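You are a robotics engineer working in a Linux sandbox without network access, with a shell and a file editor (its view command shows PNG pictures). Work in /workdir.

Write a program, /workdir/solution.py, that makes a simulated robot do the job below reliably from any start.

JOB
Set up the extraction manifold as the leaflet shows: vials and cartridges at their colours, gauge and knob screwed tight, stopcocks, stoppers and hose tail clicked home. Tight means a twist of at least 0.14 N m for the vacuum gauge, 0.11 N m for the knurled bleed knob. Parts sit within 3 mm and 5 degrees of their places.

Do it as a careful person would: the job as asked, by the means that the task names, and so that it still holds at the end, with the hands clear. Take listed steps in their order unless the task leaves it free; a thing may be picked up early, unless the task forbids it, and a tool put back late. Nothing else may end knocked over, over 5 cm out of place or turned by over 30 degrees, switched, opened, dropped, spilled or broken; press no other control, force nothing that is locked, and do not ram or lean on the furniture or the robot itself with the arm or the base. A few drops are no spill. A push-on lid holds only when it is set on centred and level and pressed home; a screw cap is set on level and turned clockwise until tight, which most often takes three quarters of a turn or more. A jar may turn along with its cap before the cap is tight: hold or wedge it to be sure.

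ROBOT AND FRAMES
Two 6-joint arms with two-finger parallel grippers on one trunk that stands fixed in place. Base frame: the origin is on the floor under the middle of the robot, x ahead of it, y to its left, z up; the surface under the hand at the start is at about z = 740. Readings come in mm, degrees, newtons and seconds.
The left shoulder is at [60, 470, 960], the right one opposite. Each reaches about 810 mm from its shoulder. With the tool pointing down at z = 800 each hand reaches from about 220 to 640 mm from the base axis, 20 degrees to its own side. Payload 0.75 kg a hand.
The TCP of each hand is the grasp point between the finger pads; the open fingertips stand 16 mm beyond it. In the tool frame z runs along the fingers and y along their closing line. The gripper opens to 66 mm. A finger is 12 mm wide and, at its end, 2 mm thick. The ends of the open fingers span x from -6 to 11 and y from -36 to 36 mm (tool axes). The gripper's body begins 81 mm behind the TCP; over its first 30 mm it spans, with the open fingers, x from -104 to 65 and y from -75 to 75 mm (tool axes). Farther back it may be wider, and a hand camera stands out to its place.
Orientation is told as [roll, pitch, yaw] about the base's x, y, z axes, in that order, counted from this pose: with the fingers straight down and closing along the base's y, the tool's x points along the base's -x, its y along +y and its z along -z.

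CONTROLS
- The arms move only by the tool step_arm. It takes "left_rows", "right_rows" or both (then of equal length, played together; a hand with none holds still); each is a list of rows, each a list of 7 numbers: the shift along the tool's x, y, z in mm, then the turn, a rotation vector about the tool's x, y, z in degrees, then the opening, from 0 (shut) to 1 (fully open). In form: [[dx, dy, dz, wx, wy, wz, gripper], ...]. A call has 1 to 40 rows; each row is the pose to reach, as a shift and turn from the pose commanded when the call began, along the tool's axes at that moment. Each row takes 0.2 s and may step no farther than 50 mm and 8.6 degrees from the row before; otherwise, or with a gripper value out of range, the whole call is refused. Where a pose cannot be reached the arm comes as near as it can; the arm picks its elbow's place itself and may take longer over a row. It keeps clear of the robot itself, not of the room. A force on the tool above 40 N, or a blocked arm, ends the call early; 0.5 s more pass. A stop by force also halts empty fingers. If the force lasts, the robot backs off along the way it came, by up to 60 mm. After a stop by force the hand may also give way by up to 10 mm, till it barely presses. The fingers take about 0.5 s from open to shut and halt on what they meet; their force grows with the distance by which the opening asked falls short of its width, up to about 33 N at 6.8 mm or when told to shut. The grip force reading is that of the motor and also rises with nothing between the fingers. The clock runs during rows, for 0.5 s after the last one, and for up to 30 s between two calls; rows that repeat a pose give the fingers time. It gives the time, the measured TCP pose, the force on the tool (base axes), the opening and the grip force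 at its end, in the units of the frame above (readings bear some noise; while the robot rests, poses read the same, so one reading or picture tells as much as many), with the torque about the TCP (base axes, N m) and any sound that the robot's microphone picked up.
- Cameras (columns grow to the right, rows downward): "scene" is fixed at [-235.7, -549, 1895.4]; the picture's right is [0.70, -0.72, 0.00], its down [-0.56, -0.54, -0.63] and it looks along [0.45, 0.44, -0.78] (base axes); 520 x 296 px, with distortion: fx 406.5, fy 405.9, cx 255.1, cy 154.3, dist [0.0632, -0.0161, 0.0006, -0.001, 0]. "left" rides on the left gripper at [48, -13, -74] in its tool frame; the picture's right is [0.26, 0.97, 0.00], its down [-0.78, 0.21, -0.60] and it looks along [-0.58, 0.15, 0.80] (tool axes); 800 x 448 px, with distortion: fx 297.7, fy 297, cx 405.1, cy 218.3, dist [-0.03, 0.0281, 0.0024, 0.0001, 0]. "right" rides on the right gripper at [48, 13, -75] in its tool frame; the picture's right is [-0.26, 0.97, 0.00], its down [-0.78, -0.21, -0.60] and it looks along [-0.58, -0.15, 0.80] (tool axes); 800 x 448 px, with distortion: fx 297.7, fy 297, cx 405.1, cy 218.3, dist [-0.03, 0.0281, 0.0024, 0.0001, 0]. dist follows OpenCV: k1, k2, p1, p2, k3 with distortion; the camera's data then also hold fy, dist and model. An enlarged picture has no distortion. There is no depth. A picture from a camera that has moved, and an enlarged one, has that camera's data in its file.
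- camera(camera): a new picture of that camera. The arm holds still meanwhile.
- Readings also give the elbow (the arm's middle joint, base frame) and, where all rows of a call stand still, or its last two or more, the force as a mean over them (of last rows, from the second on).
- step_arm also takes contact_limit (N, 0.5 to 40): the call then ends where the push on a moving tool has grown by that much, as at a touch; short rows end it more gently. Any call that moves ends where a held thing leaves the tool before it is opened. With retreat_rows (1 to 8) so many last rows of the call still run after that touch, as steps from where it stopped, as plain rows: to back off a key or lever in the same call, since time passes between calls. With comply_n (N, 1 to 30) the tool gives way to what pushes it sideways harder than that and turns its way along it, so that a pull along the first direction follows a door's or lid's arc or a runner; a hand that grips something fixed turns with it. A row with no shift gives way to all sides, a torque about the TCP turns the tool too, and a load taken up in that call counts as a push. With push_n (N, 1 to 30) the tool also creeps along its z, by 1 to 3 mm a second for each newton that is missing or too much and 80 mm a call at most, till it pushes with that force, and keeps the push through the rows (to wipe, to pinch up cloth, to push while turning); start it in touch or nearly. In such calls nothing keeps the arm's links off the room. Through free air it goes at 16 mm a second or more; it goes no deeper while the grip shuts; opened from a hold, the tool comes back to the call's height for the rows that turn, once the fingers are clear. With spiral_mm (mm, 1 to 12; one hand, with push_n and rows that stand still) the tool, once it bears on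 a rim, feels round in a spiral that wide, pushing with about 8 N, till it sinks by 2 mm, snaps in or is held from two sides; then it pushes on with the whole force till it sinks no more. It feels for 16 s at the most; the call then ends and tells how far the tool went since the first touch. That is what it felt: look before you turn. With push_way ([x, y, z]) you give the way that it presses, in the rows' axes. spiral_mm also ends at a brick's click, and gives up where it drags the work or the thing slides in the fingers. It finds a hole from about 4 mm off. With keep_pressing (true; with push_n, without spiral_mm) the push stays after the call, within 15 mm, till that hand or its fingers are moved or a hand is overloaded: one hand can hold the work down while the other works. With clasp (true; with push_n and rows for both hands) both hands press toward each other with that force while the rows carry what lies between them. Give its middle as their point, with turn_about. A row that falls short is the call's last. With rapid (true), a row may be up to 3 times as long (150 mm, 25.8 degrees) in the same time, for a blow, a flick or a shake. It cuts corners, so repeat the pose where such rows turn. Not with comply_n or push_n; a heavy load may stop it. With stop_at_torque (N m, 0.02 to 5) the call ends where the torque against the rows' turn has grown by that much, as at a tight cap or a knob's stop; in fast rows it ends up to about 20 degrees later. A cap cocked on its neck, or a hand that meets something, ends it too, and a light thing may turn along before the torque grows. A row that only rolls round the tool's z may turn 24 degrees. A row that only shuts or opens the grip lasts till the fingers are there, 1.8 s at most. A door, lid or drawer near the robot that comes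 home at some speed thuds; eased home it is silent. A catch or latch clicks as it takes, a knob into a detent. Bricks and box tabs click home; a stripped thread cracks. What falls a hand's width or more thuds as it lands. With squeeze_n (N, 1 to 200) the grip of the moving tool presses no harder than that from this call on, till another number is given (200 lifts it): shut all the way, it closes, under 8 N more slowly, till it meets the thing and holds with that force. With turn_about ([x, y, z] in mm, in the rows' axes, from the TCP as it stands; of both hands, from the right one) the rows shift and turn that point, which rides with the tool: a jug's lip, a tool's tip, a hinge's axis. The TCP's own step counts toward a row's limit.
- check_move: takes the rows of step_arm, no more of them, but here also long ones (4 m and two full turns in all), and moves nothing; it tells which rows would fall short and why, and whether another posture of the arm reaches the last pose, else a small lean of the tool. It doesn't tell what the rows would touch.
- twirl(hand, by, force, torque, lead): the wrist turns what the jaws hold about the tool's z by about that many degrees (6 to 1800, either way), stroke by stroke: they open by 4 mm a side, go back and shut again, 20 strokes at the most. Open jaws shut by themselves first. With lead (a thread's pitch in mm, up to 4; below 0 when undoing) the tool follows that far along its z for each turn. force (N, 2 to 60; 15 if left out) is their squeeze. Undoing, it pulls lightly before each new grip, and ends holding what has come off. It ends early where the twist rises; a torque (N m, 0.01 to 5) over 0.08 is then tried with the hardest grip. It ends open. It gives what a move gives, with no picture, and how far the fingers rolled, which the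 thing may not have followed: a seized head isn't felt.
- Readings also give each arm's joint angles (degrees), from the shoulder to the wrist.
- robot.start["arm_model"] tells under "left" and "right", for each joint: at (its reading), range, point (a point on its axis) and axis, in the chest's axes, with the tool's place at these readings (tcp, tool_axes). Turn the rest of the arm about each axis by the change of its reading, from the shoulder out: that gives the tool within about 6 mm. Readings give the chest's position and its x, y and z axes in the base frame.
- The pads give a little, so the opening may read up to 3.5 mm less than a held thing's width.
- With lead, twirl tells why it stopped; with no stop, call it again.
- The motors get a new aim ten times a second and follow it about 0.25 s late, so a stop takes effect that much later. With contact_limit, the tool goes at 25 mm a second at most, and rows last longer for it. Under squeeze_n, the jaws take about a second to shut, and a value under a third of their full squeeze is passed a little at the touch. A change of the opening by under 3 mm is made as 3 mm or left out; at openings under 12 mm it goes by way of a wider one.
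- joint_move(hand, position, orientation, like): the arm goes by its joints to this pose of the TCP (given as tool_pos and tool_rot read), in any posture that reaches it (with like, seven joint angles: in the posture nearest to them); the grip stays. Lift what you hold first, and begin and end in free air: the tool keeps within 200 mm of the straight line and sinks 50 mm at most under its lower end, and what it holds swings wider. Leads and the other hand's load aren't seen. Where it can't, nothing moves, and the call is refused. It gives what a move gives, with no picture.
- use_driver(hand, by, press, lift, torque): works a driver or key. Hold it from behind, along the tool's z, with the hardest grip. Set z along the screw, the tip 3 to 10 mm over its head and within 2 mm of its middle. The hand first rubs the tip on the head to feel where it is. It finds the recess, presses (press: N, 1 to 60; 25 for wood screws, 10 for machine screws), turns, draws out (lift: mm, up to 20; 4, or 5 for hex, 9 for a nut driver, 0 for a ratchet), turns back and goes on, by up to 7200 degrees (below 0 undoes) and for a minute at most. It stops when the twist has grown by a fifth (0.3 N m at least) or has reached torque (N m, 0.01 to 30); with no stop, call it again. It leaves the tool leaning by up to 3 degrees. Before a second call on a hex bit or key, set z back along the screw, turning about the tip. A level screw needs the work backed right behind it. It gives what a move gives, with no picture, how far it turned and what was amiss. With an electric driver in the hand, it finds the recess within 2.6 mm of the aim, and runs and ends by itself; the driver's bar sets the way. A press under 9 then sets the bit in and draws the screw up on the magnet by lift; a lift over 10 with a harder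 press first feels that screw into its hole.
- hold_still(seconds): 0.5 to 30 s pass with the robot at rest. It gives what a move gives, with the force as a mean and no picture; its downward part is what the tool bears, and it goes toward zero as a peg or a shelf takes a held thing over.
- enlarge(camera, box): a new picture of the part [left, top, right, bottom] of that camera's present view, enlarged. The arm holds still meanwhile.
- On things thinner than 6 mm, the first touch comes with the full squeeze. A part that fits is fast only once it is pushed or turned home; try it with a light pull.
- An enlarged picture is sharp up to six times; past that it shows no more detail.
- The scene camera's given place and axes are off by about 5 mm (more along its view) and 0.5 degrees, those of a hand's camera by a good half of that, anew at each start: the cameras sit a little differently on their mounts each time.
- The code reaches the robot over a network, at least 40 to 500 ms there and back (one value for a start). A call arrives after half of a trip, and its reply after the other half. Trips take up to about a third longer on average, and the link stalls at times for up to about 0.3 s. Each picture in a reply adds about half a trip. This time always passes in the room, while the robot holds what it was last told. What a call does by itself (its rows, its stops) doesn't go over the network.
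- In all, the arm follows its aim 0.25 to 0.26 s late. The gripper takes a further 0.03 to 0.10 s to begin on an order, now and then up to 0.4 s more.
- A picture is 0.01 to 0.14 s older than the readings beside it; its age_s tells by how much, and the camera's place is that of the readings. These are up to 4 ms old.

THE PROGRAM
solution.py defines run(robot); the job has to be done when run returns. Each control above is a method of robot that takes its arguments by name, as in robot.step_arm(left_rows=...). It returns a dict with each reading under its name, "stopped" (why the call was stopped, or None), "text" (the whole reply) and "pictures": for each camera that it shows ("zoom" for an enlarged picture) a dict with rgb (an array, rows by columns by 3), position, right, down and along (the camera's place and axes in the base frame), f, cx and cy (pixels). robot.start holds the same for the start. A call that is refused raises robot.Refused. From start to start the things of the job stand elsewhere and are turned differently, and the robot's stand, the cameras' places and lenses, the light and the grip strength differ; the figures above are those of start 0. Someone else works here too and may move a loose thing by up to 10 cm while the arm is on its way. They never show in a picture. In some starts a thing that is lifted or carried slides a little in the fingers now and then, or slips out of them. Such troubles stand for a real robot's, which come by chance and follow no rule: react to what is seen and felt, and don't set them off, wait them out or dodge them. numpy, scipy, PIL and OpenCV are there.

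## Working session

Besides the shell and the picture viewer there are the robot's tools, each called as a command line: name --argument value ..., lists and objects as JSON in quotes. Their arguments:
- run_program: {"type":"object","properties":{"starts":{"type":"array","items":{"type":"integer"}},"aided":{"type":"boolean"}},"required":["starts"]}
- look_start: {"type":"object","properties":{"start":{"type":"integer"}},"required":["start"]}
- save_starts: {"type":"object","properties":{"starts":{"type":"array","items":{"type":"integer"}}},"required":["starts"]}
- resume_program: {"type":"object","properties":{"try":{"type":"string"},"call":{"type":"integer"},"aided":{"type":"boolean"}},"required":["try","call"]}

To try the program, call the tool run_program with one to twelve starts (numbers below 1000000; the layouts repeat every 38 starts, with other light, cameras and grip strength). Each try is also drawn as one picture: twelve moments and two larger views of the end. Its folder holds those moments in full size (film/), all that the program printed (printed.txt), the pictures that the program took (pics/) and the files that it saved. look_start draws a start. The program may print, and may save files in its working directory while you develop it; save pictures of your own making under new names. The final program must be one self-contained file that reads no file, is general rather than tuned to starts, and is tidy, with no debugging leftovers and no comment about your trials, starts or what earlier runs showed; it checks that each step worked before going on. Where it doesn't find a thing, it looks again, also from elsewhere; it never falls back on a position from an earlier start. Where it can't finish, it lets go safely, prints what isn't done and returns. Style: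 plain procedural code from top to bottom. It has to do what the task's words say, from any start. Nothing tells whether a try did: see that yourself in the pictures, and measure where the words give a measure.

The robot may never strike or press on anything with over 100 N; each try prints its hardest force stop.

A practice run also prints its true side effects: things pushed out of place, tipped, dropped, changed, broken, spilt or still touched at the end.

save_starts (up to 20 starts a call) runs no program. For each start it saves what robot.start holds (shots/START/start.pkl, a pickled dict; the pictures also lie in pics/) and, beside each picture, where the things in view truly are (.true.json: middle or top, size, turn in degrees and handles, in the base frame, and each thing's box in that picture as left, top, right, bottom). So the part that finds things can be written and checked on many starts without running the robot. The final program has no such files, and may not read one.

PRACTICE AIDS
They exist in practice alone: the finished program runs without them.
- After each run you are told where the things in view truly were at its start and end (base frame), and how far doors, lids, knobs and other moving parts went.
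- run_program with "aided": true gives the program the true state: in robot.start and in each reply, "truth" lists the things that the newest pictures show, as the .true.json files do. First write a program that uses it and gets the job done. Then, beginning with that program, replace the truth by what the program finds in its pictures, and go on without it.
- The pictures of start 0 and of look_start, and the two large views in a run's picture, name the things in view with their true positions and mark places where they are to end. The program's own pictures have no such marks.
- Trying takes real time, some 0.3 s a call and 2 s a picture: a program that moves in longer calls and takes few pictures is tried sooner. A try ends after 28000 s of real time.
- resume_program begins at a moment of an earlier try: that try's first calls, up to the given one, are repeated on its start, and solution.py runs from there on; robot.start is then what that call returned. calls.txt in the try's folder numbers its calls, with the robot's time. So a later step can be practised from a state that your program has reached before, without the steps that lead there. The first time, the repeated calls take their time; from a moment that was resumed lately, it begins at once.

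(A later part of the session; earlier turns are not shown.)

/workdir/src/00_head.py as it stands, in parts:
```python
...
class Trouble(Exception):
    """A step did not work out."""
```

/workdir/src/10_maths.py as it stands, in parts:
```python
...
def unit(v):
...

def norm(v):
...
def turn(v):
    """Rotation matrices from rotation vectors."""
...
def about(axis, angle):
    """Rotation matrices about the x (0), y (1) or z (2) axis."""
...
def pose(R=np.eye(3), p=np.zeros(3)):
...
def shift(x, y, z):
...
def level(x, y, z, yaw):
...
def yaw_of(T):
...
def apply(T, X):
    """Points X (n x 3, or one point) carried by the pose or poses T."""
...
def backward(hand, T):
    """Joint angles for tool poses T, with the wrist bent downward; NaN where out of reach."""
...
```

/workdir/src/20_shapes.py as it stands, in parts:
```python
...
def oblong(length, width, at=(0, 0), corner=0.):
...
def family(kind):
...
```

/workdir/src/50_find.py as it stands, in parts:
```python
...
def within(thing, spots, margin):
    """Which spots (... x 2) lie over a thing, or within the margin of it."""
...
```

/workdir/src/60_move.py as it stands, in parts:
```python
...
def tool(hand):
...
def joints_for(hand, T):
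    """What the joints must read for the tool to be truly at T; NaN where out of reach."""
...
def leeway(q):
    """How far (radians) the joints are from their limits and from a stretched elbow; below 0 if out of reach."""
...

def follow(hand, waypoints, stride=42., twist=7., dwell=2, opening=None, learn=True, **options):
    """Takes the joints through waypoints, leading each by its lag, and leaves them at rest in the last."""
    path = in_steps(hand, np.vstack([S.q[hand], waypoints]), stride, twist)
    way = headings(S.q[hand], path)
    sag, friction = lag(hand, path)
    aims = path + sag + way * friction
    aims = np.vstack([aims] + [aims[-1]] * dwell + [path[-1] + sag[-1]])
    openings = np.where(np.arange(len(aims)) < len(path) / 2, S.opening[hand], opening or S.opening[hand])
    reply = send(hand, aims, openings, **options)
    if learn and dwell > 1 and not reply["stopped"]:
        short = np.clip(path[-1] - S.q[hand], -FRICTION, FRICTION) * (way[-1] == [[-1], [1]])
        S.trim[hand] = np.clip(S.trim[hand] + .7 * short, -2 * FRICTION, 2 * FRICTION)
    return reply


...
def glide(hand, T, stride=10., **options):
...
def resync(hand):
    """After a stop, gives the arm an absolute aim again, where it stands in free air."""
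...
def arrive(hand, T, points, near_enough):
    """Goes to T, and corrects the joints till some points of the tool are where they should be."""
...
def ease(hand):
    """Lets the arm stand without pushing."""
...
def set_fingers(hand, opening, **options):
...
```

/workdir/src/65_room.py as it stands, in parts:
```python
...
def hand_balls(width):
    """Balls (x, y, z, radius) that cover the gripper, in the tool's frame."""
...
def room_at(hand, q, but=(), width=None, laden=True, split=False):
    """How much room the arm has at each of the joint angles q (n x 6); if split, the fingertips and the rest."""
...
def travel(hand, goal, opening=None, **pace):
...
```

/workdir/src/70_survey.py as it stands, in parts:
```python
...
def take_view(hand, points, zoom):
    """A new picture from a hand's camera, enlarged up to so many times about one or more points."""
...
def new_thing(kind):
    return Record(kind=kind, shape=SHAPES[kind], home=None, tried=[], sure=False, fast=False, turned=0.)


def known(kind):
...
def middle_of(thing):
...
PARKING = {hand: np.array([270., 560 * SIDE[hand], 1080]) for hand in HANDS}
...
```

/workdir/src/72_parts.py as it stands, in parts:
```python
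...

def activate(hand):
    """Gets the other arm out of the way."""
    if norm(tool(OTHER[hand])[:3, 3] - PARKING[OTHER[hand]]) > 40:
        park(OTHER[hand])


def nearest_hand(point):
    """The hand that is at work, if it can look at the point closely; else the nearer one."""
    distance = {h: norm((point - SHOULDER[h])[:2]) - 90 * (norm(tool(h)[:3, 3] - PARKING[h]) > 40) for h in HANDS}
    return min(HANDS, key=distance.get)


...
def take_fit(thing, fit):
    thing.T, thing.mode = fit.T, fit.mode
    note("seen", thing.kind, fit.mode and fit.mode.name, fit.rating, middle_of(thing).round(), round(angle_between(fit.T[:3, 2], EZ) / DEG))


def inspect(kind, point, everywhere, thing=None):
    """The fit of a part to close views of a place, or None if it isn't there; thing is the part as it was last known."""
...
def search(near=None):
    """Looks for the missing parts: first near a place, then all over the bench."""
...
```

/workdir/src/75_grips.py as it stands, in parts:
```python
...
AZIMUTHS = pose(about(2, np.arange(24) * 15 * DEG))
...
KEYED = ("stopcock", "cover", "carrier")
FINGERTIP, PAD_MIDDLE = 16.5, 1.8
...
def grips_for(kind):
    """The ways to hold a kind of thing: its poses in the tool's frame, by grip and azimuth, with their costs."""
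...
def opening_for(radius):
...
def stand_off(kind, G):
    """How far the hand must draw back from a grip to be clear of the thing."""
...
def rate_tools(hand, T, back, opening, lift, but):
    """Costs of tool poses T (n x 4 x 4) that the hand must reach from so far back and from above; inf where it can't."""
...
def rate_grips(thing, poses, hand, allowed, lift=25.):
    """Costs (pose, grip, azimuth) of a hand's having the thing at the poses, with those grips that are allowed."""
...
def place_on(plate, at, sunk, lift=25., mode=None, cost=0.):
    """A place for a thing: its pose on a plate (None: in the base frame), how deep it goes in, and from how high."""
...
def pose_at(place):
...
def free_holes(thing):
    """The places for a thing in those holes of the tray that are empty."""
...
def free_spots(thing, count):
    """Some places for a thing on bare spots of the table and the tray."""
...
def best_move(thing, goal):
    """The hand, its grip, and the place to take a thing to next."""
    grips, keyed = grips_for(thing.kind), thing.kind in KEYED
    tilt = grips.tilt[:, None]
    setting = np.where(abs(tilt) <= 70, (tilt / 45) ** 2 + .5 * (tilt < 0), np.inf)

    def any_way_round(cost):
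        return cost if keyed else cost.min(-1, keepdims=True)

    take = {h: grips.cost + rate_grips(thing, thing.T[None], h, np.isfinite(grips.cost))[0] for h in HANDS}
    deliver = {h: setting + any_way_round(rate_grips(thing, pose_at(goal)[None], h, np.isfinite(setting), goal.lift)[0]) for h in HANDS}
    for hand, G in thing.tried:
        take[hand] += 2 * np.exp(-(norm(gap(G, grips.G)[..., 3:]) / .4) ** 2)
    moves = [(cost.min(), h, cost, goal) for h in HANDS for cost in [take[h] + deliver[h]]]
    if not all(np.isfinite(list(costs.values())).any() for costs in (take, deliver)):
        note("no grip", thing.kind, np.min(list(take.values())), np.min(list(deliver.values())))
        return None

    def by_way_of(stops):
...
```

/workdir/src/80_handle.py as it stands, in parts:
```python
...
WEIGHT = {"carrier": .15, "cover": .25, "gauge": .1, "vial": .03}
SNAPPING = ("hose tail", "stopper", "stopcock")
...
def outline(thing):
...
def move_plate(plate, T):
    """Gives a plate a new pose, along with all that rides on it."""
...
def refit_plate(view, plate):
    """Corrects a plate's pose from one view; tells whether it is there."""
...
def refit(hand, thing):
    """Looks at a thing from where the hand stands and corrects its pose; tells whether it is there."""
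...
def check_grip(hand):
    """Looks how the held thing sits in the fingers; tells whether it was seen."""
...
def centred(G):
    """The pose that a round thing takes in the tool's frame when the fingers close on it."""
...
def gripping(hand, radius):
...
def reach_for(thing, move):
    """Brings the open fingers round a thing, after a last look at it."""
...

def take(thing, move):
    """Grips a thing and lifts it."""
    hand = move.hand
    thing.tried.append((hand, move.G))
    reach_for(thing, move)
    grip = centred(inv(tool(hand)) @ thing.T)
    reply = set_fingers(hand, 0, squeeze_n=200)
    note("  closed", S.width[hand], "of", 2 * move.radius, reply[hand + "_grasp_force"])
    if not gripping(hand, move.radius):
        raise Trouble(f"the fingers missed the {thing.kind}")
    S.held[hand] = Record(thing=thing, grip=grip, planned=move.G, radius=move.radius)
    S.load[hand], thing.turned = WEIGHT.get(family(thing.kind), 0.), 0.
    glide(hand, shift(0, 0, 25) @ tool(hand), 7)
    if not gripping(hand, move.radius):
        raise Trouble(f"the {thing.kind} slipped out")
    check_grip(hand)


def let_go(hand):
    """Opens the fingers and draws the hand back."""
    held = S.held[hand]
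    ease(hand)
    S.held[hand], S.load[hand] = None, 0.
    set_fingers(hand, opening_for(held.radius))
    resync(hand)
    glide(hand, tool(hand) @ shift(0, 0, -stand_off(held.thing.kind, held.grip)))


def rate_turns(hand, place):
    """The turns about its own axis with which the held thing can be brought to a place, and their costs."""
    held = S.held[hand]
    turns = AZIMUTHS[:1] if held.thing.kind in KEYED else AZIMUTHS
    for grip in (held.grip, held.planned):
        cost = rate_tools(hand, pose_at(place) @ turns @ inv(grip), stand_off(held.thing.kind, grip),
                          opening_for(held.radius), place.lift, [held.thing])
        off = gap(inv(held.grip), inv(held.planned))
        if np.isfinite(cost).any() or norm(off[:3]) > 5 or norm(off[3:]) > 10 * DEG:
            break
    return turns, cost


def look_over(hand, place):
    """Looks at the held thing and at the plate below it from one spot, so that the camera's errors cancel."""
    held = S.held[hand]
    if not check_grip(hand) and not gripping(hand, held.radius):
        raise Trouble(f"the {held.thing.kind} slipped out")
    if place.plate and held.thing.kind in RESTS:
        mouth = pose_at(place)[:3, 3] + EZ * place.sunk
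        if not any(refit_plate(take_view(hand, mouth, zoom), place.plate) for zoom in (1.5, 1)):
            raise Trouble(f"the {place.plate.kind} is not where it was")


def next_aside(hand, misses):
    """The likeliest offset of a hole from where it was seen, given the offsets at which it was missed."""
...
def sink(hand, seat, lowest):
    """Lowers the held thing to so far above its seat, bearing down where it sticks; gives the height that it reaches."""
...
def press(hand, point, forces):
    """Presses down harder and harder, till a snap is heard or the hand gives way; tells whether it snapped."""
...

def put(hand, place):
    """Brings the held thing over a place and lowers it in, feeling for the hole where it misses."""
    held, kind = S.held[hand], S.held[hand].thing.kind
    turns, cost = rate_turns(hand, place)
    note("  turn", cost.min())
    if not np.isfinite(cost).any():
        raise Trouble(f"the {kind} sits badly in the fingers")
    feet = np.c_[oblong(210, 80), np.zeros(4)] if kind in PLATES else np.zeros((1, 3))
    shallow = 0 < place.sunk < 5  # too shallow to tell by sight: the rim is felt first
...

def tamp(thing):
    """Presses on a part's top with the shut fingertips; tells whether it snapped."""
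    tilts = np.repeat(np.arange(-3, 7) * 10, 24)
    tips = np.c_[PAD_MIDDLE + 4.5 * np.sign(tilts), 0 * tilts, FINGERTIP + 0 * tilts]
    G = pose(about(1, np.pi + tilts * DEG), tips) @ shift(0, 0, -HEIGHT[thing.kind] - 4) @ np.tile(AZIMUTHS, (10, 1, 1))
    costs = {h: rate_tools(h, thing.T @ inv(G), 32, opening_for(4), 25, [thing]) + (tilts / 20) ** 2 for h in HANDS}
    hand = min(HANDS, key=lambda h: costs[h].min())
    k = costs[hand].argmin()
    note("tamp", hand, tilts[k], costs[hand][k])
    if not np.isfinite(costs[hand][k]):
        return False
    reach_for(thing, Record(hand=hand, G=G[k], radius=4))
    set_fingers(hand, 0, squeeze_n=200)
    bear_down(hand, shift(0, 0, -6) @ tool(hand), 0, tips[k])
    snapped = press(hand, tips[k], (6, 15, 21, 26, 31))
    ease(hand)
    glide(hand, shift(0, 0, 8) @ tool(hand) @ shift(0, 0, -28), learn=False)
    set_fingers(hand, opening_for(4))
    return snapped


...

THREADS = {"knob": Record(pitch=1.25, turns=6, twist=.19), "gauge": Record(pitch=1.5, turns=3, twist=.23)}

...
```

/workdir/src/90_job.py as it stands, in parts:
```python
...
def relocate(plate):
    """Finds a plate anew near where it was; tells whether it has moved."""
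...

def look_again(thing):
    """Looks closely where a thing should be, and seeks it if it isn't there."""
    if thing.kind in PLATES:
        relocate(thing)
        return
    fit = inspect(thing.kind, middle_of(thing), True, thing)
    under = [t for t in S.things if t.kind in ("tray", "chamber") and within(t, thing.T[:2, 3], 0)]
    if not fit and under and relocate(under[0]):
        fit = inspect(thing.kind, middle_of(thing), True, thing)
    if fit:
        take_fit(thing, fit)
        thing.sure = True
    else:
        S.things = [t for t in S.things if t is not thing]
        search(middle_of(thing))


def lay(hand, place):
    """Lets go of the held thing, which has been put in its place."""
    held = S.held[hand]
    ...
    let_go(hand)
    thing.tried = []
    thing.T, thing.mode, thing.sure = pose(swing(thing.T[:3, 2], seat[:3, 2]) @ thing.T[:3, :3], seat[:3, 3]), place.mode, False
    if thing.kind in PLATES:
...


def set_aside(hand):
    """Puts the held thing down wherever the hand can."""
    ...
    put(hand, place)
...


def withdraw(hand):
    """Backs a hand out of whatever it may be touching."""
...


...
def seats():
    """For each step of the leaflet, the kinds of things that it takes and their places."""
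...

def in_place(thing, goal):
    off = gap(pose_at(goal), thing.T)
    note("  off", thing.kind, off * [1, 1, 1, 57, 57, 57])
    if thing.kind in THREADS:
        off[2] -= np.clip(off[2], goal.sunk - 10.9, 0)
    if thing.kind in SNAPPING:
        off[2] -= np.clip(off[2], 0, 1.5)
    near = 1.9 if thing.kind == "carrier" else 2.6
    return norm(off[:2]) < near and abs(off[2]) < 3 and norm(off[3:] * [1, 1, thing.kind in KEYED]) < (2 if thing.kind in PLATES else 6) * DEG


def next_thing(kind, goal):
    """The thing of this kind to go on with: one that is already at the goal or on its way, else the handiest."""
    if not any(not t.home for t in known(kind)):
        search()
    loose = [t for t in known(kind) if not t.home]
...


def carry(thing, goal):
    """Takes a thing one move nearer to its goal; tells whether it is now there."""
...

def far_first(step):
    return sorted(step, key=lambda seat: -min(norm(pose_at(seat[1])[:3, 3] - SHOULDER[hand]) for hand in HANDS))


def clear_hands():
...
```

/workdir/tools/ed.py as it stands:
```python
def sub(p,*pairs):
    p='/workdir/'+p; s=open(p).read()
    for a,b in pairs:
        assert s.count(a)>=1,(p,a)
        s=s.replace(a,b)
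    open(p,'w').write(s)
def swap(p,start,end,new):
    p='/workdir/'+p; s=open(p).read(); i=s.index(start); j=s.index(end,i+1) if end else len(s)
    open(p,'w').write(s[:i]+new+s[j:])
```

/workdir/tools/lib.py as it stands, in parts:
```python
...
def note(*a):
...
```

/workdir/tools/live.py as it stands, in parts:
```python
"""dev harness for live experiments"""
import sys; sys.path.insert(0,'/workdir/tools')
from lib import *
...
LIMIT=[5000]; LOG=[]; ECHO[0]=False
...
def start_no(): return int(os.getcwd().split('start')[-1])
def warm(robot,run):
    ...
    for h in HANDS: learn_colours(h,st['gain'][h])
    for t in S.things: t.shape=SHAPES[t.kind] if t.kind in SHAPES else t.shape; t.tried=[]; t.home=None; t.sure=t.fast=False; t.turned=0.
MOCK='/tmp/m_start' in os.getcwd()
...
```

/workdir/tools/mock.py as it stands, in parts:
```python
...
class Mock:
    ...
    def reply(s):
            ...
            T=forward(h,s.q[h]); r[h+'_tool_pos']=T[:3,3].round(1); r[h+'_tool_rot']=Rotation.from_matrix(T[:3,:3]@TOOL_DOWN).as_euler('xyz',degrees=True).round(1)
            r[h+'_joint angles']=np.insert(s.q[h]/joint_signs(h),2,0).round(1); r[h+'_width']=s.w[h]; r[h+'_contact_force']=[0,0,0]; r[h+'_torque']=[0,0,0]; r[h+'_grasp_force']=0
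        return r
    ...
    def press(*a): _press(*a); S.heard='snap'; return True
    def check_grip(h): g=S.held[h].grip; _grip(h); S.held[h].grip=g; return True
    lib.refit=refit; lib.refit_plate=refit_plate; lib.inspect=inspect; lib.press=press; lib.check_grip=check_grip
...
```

View /workdir/v/m.png

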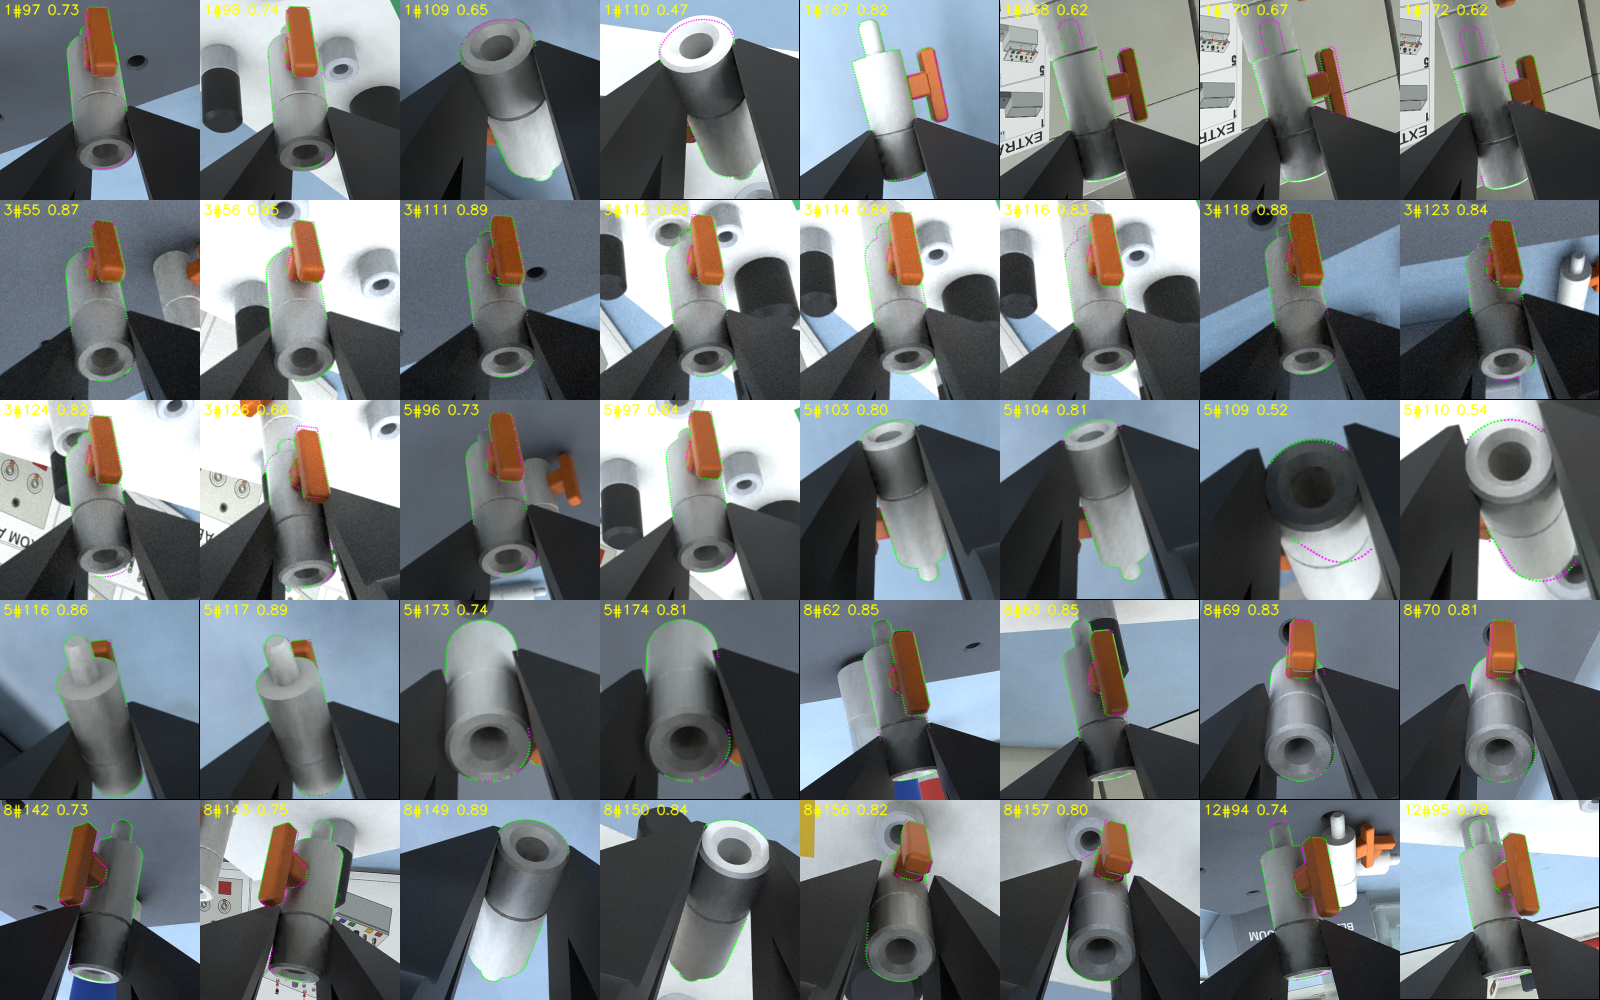

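```bash
cd /workdir; python - <<'E'
import sys; sys.path.insert(0,'tools')
from ed import *
# follow: optional relax row
sub('src/60_move.py',
('dwell=2, opening=None, learn=True, **options):','dwell=2, opening=None, learn=True, relax=True, **options):'),
('''    aims = np.vstack([aims] + [aims[-1]] * dwell + [path[-1] + sag[-1]])''','''    aims = np.vstack([aims] + [aims[-1]] * dwell + [path[-1] + sag[-1]] * relax)'''))
sub('src/70_survey.py',('fast=False, turned=0.)','fast=False, handle_seen=False, turned=0.)'))
sub('tools/live.py',('t.sure=t.fast=False','t.sure=t.fast=t.handle_seen=False'))
sub('src/75_grips.py',
('''    setting = np.where(abs(tilt) <= 70, (tilt / 45) ** 2 + .5 * (tilt < 0), np.inf)
''','''    setting = np.where(abs(tilt) <= 70, (tilt / 45) ** 2 + .5 * (tilt < 0), np.inf)
    blind = 2.5 * (thing.kind == "stopcock") * (apply(grips.G, [0, -12, 18])[..., 0] < 5)  # the camera can't see the handle
'''),
('''    deliver = {h: setting + any_way_round(rate_grips(thing, pose_at(goal)[None], h, np.isfinite(setting), goal.lift)[0]) for h in HANDS}''',
'''    deliver = {h: setting + blind + any_way_round(rate_grips(thing, pose_at(goal)[None], h, np.isfinite(setting), goal.lift)[0])
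               for h in HANDS}'''))
swap('src/80_handle.py','def take(','def let_go(','''def lift_clear(hand):
    """Lifts the held thing straight up, out of whatever it stands in."""
    heights = np.arange(25, 140, 20)
    q = joints_for(hand, pose(p=heights[:, None] * EZ) @ tool(hand))
    reached = np.minimum.accumulate(leeway(q)) > 0
    room = room_at(hand, q[reached]) if reached.any() else [0]
    glide(hand, shift(0, 0, heights[np.minimum(room, 8).argmax()]) @ tool(hand), 7)


def take(thing, move):
    """Grips a thing, lightly at first, and lifts it."""
    hand = move.hand
    thing.tried.append((hand, move.G))
    reach_for(thing, move)
    grip = centred(inv(tool(hand)) @ thing.T)
    for squeeze in (8, 200):
        reply = set_fingers(hand, 0, squeeze_n=squeeze)
        note("  closed", S.width[hand], "of", 2 * move.radius, reply[hand + "_grasp_force"])
        if not gripping(hand, move.radius):
            raise Trouble(f"the fingers missed the {thing.kind}")
    S.held[hand] = Record(thing=thing, grip=grip, planned=move.G, radius=move.radius)
    S.load[hand], thing.turned = WEIGHT.get(family(thing.kind), 0.), 0.
    lift_clear(hand)
    if not gripping(hand, move.radius):
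        raise Trouble(f"the {thing.kind} slipped out")
    check_grip(hand)


''')
swap('src/80_handle.py','def rate_turns(','def look_over(','''def rate_turns(hand, place):
    """The turns about its own axis with which the held thing can be brought to a place, and their costs."""
    held = S.held[hand]
    turns = AZIMUTHS[:1] if held.thing.kind in KEYED else AZIMUTHS
    off = gap(inv(held.grip), inv(held.planned))
    as_planned = norm(off[:3]) < 5 and norm(off[3:]) < 10 * DEG
    for grip in [held.grip] + [held.planned] * int(as_planned):
        cost = rate_tools(hand, pose_at(place) @ turns @ inv(grip), stand_off(held.thing.kind, grip),
                          opening_for(held.radius), place.lift, [held.thing])
        if np.isfinite(cost).any():
            break
    return turns, cost


''')
swap('src/80_handle.py','def put(','def tamp(','''def set_true(hand, place, seat, feet):
    """Lowers a plate that has room to either side onto its seat, and again if it lands beside it."""
    held = S.held[hand]
    check_grip(hand)
    refit_plate(take_view(hand, outline(place.plate), 1), place.plate)
    for attempt in range(3):
        arrive(hand, seat(3.5) @ inv(held.grip), apply(held.grip, feet), 1.)
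        height = sink(hand, seat(), 0)
        if norm((held.thing.T - seat())[:2, 3]) < 1:
            break
    return height


def put(hand, place):
    """Brings the held thing over a place and lowers it in, feeling for the hole where it misses."""
    held, kind = S.held[hand], S.held[hand].thing.kind
    for S.cramped in sorted({S.cramped, True}):
        turns, cost = rate_turns(hand, place)
        note("  turn", cost.min())
        if np.isfinite(cost).any():
            break
    else:
        raise Trouble(f"the {kind} sits badly in the fingers")
    feet = np.c_[oblong(210, 80), np.zeros(4)] if kind in PLATES else np.zeros((1, 3))
    shallow = 0 < place.sunk < 5  # too shallow to tell by sight: the rim is felt first
    misses, mouth, aside, scale = [], place.sunk, np.zeros(2), 1.5 if kind in PLATES else 1

    def seat(height=0.):
        return shift(*aside, height) @ pose_at(place) @ turns[cost.argmin()]

    travel(hand, joints_for(hand, seat(place.lift) @ inv(held.grip)))
    for attempt in range(12):
        if attempt % 4 == 0 or kind in PLATES:
            if place.lift > place.sunk + 26 or attempt:
                glide(hand, seat(place.sunk + 12) @ inv(held.grip), 16)
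            resync(hand)
            look_over(hand, place)
        feeling = shallow and attempt % 4 == 0
        aside = unit(tool(hand)[:2, 1]) * 4.5 if feeling else next_aside(hand, misses) * scale
        glide(hand, seat(place.sunk + 8) @ inv(held.grip))
        if held.thing.T[2, 3] > seat(place.sunk + 14)[2, 3]:
            raise Trouble(f"something is in the {kind}'s way")
        arrive(hand, seat(place.sunk + 3.5) @ inv(held.grip), apply(held.grip, feet), .7 * scale if place.plate and not feeling else 2)
        landing, S.heard = (held.thing.T - pose_at(place))[:2, 3], ""
        height = sink(hand, seat(), max(place.sunk - 5, -3 * shallow))
        if feeling:
            mouth = np.clip(height, place.sunk - 2, place.sunk + 3)
        elif height < mouth - 2.3 or place.sunk == 0:
            if place.sunk > 30:
                aside = np.zeros(2)
                glide(hand, seat(7) @ inv(held.grip), 9, learn=False)
            if kind == "carrier" and place.plate:
                height = set_true(hand, place, seat, feet)
            elif place.sunk > 5:
                height = sink(hand, seat(), 2 if kind in SNAPPING else 0)
            if height < 4.5:
                return
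        note("  missed", height, landing)
        misses.append(landing / scale)
        ease(hand)
        glide(hand, shift(0, 0, seat(place.sunk + 6)[2, 3] - held.thing.T[2, 3]) @ tool(hand), 6, learn=False)
    raise Trouble(f"the {kind} does not go into its place")


''')
swap('src/80_handle.py','THREADS = {',None,'''THREADS = {"knob": Record(pitch=1.25, turns=6, squeeze=200, twist=.18), "gauge": Record(pitch=1.5, turns=3, squeeze=18, twist=.21)}
SHORT_STROKE = 40 * DEG


def plan_stroke(thing):
    """The hand and grip that give a part the longest clockwise turn in comfort, and that turn."""
    grips = grips_for(thing.kind)
    strokes = []
    for S.cramped, poorer in ((False, 1), (True, 2.5)):
        allowed = np.isfinite(grips.cost) & (abs(grips.tilt) <= 60)[:, None] & (grips.cost < grips.cost.min() + poorer)
        for hand in HANDS:
            cost = grips.cost + rate_grips(thing, thing.T[None], hand, allowed)[0] + ((grips.tilt / 30) ** 2 + (grips.tilt != 0))[:, None]
            for tried, G in thing.tried:
                cost += 2 * (tried == hand) * np.exp(-(norm(gap(G, grips.G)[..., 3:]) / .4) ** 2)
            q = np.nan_to_num(backward(hand, thing.T @ inv(grips.G)))
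            onward = np.where(abs(np.roll(q, -1, 1) - q).max(-1) < 40 * DEG, np.maximum(cost, np.roll(cost, -1, 1)), np.inf)
            for steps in range(2, 20):
                total = np.max([np.roll(onward, -n, 1) for n in range(steps)], 0) + 24 / steps + 3 * S.cramped
                k, a = np.unravel_index(total.argmin(), total.shape)
                G = shift(-PAD_MIDDLE * (grips.tilt[k] == 0), 0, 0) @ grips.G[k, a]
                strokes.append(Record(cost=total[k, a], hand=hand, G=G, radius=grips.radius[k], angle=steps * 15 * DEG,
                                      cramped=S.cramped, tilt=grips.tilt[k]))
        stroke = min(strokes, key=lambda s: s.cost)
        if stroke.cost < 12:
            break
    S.cramped = stroke.cramped
    note("stroke", thing.kind, stroke.hand, stroke.cost, stroke.angle / DEG, stroke.tilt, S.cramped)
    if not np.isfinite(stroke.cost):
        raise Trouble(f"no way to turn the {thing.kind}")
    return stroke


def screw(thing):
    """Turns a part down its stud, stroke by stroke, till it has twice stood more than the twist that makes it tight."""
    thread, chamber = THREADS[thing.kind], known("chamber")[0]
    length = 2 * np.pi * thread.turns

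    def follow_thread():
        left = max(0., length - thing.turned) / (2 * np.pi) * thread.pitch
        thing.T = level(*thing.T[:2, 3], chamber.T[2, 3] + BLOCK_TOP + left, 0)

    def swing_hand(first, last, **options):
        angles = np.linspace(first, last, 3 + int(abs(last - first) / DEG / 6))
        arc = joints_for(hand, thing.T @ level(0, 0, 0, -angles) @ inv(stroke.G))
        if not np.isfinite(arc).all():
            raise Trouble(f"the {thing.kind} has gone out of reach")
        reply = follow(hand, arc, 42, 8, learn=False, **options)
        if reply["stopped"]:
            raise Trouble(f"turning the {thing.kind} was stopped: {reply['stopped']}")
        return reply

    def twist(first):
        """Turns the hand on to the stroke's end; gives the torque that it meets there, its own friction included."""
        reply = swing_hand(first, stroke.angle, dwell=3, relax=False)
        note("  stroke", thing.turned / DEG, "short", stroke.angle / DEG - (-yaw_of(tool(hand) @ stroke.G) / DEG + 30) % 360 + 30, reply[hand + "_torque"], reply[hand + "_contact_force"], (tool(hand) @ stroke.G)[:3, 3] - thing.T[:3, 3], S.width[hand], reply[hand + "_grasp_force"])
        return reply[hand + "_torque"][2] + np.cross(tool(hand)[:3, 3] - thing.T[:3, 3], reply[hand + "_contact_force"])[2] / 1000

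    follow_thread()
    stroke = plan_stroke(thing)
    hand, refusals = stroke.hand, 0
    thing.tried.append((hand, stroke.G))
    reach_for(thing, stroke)
    follow_thread()
    idle = twist(0)
    for count in range(120):
        if refusals == 2 or thing.turned > 1.3 * length + 2 * np.pi:
            break
        first = stroke.angle - np.clip(length + 70 * DEG - thing.turned, min(SHORT_STROKE, stroke.angle), stroke.angle)
        swing_hand(stroke.angle, first, dwell=1)
        if count % 3 == 2:
            before = thing.T
            refit(hand, thing)
            dragged, thing.T = shift(*(thing.T - before)[:2, 3], 0), before
            move_plate(chamber, dragged @ chamber.T)
            swing_hand(first, first)
        set_fingers(hand, 0, squeeze_n=thread.squeeze if thing.turned < length + np.pi else 200)
        if not gripping(hand, stroke.radius):
            raise Trouble(f"the fingers missed the {thing.kind}")
        resistance = twist(first) - idle
        thing.turned += stroke.angle - first
        refusals = refusals + 1 if resistance > thread.twist and thing.turned > length else 0
        note("  resistance", resistance, refusals)
        set_fingers(hand, opening_for(stroke.radius))
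        follow_thread()
    glide(hand, tool(hand) @ shift(0, 0, -stand_off(thing.kind, stroke.G)))
    if refusals < 2:
        thing.turned = length
        raise Trouble(f"the {thing.kind} does not get tight")
''')
swap('src/90_job.py','def look_again(','def lay(','''def plate_under(thing):
    under = [t for t in S.things if t.kind in PLATES and t.T[2, 3] < thing.T[2, 3] - 2 and within(t, thing.T[:2, 3], 0)]
    return max(under, key=lambda t: t.T[2, 3], default=None)


def look_again(thing, with_plate):
    """Looks closely where a thing should be, and seeks it if it isn't there; if asked, at the plate under it first."""
    plate = plate_under(thing)
    if plate and with_plate:
        relocate(plate)
    if thing.kind in PLATES:
        relocate(thing)
        return
    fit = inspect(thing.kind, middle_of(thing), True, thing)
    if not fit and plate and not with_plate and relocate(plate):
        fit = inspect(thing.kind, middle_of(thing), True, thing)
    if fit:
        take_fit(thing, fit)
        thing.sure = True
    else:
        S.things = [t for t in S.things if t is not thing]
        search(middle_of(thing))


''')
swap('src/90_job.py','def set_aside(','def withdraw(','''def any_stance(hand, place):
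    """Places over the same spot for the held thing as it sits in a hand that points downward."""
    held, floor = S.held[hand], TABLE + TRAY_TOP * within(known("tray")[0], pose_at(place)[:2, 3], 0)
    for tilt in (0, 25, -25):
        R = pose(about(2, S.random.uniform(-1.5, 1.5)) @ about(1, tilt * DEG) @ TOOL_DOWN)
        lowest = apply(R @ held.grip, np.vstack([p.points for p in held.thing.shape]))[:, 2].min()
        fall = max(0, lowest + 2 - apply(R, hand_balls(FULL_OPENING)[:, :3])[:, 2].min())
        middle = apply(R @ held.grip, EZ * HEIGHT[held.thing.kind] / 2)
        yield place_on(None, shift(*pose_at(place)[:2, 3] - middle[:2], floor + fall - lowest) @ R @ held.grip, 0, cost=15 + fall)


def set_aside(hand):
    """Puts the held thing down wherever the hand can."""
    thing = S.held[hand].thing
    if thing.kind in PLATES:
        places = [place_on(None, thing.origin, 0)]
    else:
        spots = free_spots(thing, 40)
        places = free_holes(thing) + spots + [place for spot in spots[::4] for place in any_stance(hand, spot)]
    place = min(places, key=lambda p: rate_turns(hand, p)[1].min() + p.cost)
    put(hand, place)
    lay(hand, place)


''')
swap('src/90_job.py','def in_place(','def next_thing(','''def in_place(thing, goal):
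    off = gap(pose_at(goal), thing.T)
    note("  off", thing.kind, off * [1, 1, 1, 57, 57, 57])
    if thing.turned > 90 * DEG:
        return norm(off[:2]) < 9 and thing.T[2, 2] > .9
    if thing.kind in THREADS:
        off[2] -= np.clip(off[2], goal.sunk - 10.9, 0)
    if thing.kind in SNAPPING:
        off[2] -= np.clip(off[2], 0, 1.5)
    near, level_enough = (1.9 if thing.kind == "carrier" else 2.6), (2 if thing.kind in PLATES else 6) * DEG
    facing = thing.kind not in KEYED or abs(off[5]) < min(level_enough, 3.5 * DEG)
    return norm(off[:2]) < near and abs(off[2]) < 3 and norm(off[3:5]) < level_enough and facing


''')
swap('src/90_job.py','    take(thing, move)\n','def far_first(','''    take(thing, move)
    put(hand, move.place)
    if final and kind in SNAPPING and (kind != "stopcock" or thing.handle_seen):
        thing.fast = press(hand, S.held[hand].grip[:3, 3], (14, 19, 23, 27))
    lay(hand, move.place)
    if not refit(hand, thing) and not thing.fast:
        raise Trouble(f"the {kind} has not stayed where it was put")
    if final and (kind == "carrier" or not in_place(thing, goal)):
        seen = thing.T
        refit_plate(take_view(hand, outline(goal.plate), 1), goal.plate)
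        thing.T = seen
        if not in_place(thing, goal) and not thing.fast:
            raise Trouble(f"the {kind} does not sit in its place")
    return final


def advance(thing, goal):
    """Does the next thing that a part or plate needs; tells whether it is now in its place and fast."""
    kind = thing.kind
    if not thing.fast:
        if kind in RESTS and not thing.sure and (kind == "stopcock" and not thing.handle_seen or thing.T[2, 2] < .9):
            look_again(thing, False)
            return False
        if not in_place(thing, goal) and not carry(thing, goal):
            return False
    if kind in SNAPPING and not thing.fast:
        if kind == "stopcock" and not thing.handle_seen and not thing.sure:
            return False
        thing.fast = tamp(thing)
        if not thing.fast:
            raise Trouble(f"the {kind} has not clicked home")
    if kind in THREADS:
        screw(thing)
        relocate(goal.plate)
    return True


def deliver(kind, goal):
    """Gets a thing of this kind into its place, by as many moves and new attempts as it takes."""
    troubles, doubted = 0, None
    for _ in range(24):
        thing = None
        try:
            for hand in HANDS:
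                if S.held[hand]:
                    set_aside(hand)
            if doubted:
                doubted, lost = None, doubted
                look_again(lost, True)
            thing = next_thing(kind, goal)
            S.tag = kind
            if advance(thing, goal):
                thing.home = goal
                note("DONE", kind)
                return
        except Trouble as trouble:
            note("!!", trouble)
            troubles += 1
            if troubles > 6:
                raise
            doubted = thing or doubted
            for hand in HANDS:
                if not parked(hand):
                    withdraw(hand)
    raise Trouble(f"the {kind} could not be brought to its place")


''')
sub('src/72_parts.py',('''def activate(hand):
    """Gets the other arm out of the way."""
    if norm(tool(OTHER[hand])[:3, 3] - PARKING[OTHER[hand]]) > 40:
''','''def parked(hand):
    return norm(tool(hand)[:3, 3] - PARKING[hand]) < 40


def activate(hand):
    """Gets the other arm out of the way."""
    if not parked(OTHER[hand]):
'''),('- 90 * (norm(tool(h)[:3, 3] - PARKING[h]) > 40) for h','+ 90 * parked(h) for h'),
('''    thing.T, thing.mode = fit.T, fit.mode
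''','''    thing.T, thing.mode, thing.handle_seen = fit.T, fit.mode, getattr(fit, "handle_seen", False)
'''))
sub('src/90_job.py',('''    thing.tried = []
''','''    thing.tried, thing.handle_seen = [], False
'''))
E
grep -n "\.mode" src/*.py | grep -v "note("
```

```text
src/50_find.py:231:                fit.mode, fit.height, fit.score, fit.views = mode, height, score, shown
src/72_parts.py:71:    thing.T, thing.mode, thing.handle_seen = fit.T, fit.mode, getattr(fit, "handle_seen", False)
src/72_parts.py:84:        fit.mode, fit.rating = thing.mode, fit.rating + .02
src/75_grips.py:184:         "direct", min(m[0] for m in moves[:2]), place is not goal and (place.mode and place.mode.name, pose_at(place)[:3, 3].round()))
src/90_job.py:57:    thing.T, thing.mode, thing.sure = pose(swing(thing.T[:3, 2], seat[:3, 2]) @ thing.T[:3, :3], seat[:3, 3]), place.mode, False
```

```bash
cd /workdir; cat > solution.py <<'E'
import sys; sys.path.insert(0,'/workdir/tools')
from live import *
def twist_exp(thing,goal,angle):
    grips=grips_for('stopcock')
    costs={h:grips.cost+rate_grips(thing,thing.T[None],h,np.isfinite(grips.cost)&(abs(grips.tilt)<=30)[:,None])[0]+(grips.tilt[:,None]/30)**2+2.5*(apply(grips.G,[0,-12,18])[...,0]<5) for h in HANDS}
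    hand=min(HANDS,key=lambda h:costs[h].min()); k,a=np.unravel_index(costs[hand].argmin(),costs[hand].shape)
    move=Record(hand=hand,G=grips.G[k,a],radius=grips.radius[k]); reach_for(thing,move); in_place(thing,goal)
    set_fingers(hand,0,squeeze_n=200); T0=thing.T
    for x in (angle/2,angle):
        r=follow(hand,joints_for(hand,T0@level(0,0,0,np.linspace(x-angle/2,x,3))@inv(move.G)),dwell=3,relax=False)
        note('EXP twist',x/DEG,yaw_of(inv(T0)@tool(hand)@move.G)/DEG,r[hand+'_torque'],r[hand+'_contact_force'],S.heard)
    set_fingers(hand,opening_for(6)); glide(hand,tool(hand)@shift(0,0,-35)); refit_plate(take_view(hand,outline(goal.plate),1),goal.plate); refit(hand,thing); note('EXP'); in_place(thing,goal)
@guarded
def run(robot):
    n=start_no(); LIMIT[0]=1300
    warm(robot,'W')
    st=seats()
    for step in (st[1:2] if n in (7,21,12) else [st[4],st[6],st[7]]):
        for i,(kind,g) in enumerate(far_first(step)):
            try:
                deliver(kind,g)
                if n==0 and kind=='stopcock' and i==3:
                    t=next(t for t in known(kind) if t.home is g); twist_exp(t,g,20*DEG); twist_exp(t,g,-20*DEG)
            except Trouble as e: note('!!!! GIVEN UP',e)
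    clear_hands()
E
python - <<'E'
import sys; sys.path.insert(0,'/workdir/tools')
from ed import *
sub('tools/mock.py',("r[h+'_torque']=[0,0,0]","r[h+'_torque']=[0,0,.4*(hasattr(s,'thing') and s.thing.kind in THREADS and S.opening[h]==0 and s.thing.turned>2*np.pi*THREADS[s.thing.kind].turns-.3)]"),
("def check_grip(h): g=S.held[h].grip; _grip(h); S.held[h].grip=g; return True","def check_grip(h): g=S.held[h].grip; _grip(h); S.held[h].grip=g; S.held[h].thing.handle_seen=True; return True"))
E
for n in 0 7; do python tools/mock.py $n; grep -e DONE -e '!!' -e Error -e '^[0-9]* stroke' /tmp/m_start$n/notes.txt | tr '\n' ';'; done
```

```text
cpu 47 calls 347 MB 191
mock time 688
61 DONE cover;119 DONE stopcock;173 DONE stopcock;267 DONE stopcock;371 DONE stopcock;456 DONE red cartridge;492 DONE yellow cartridge;582 DONE green cartridge;678 DONE blue cartridge;cpu 15 calls 248 MB 301
mock time 596
56 stroke knob left 8.44 105.00 -20 False;350 DONE knob;442 stroke gauge left 4.53 285.00 0 False;584 DONE gauge;
```

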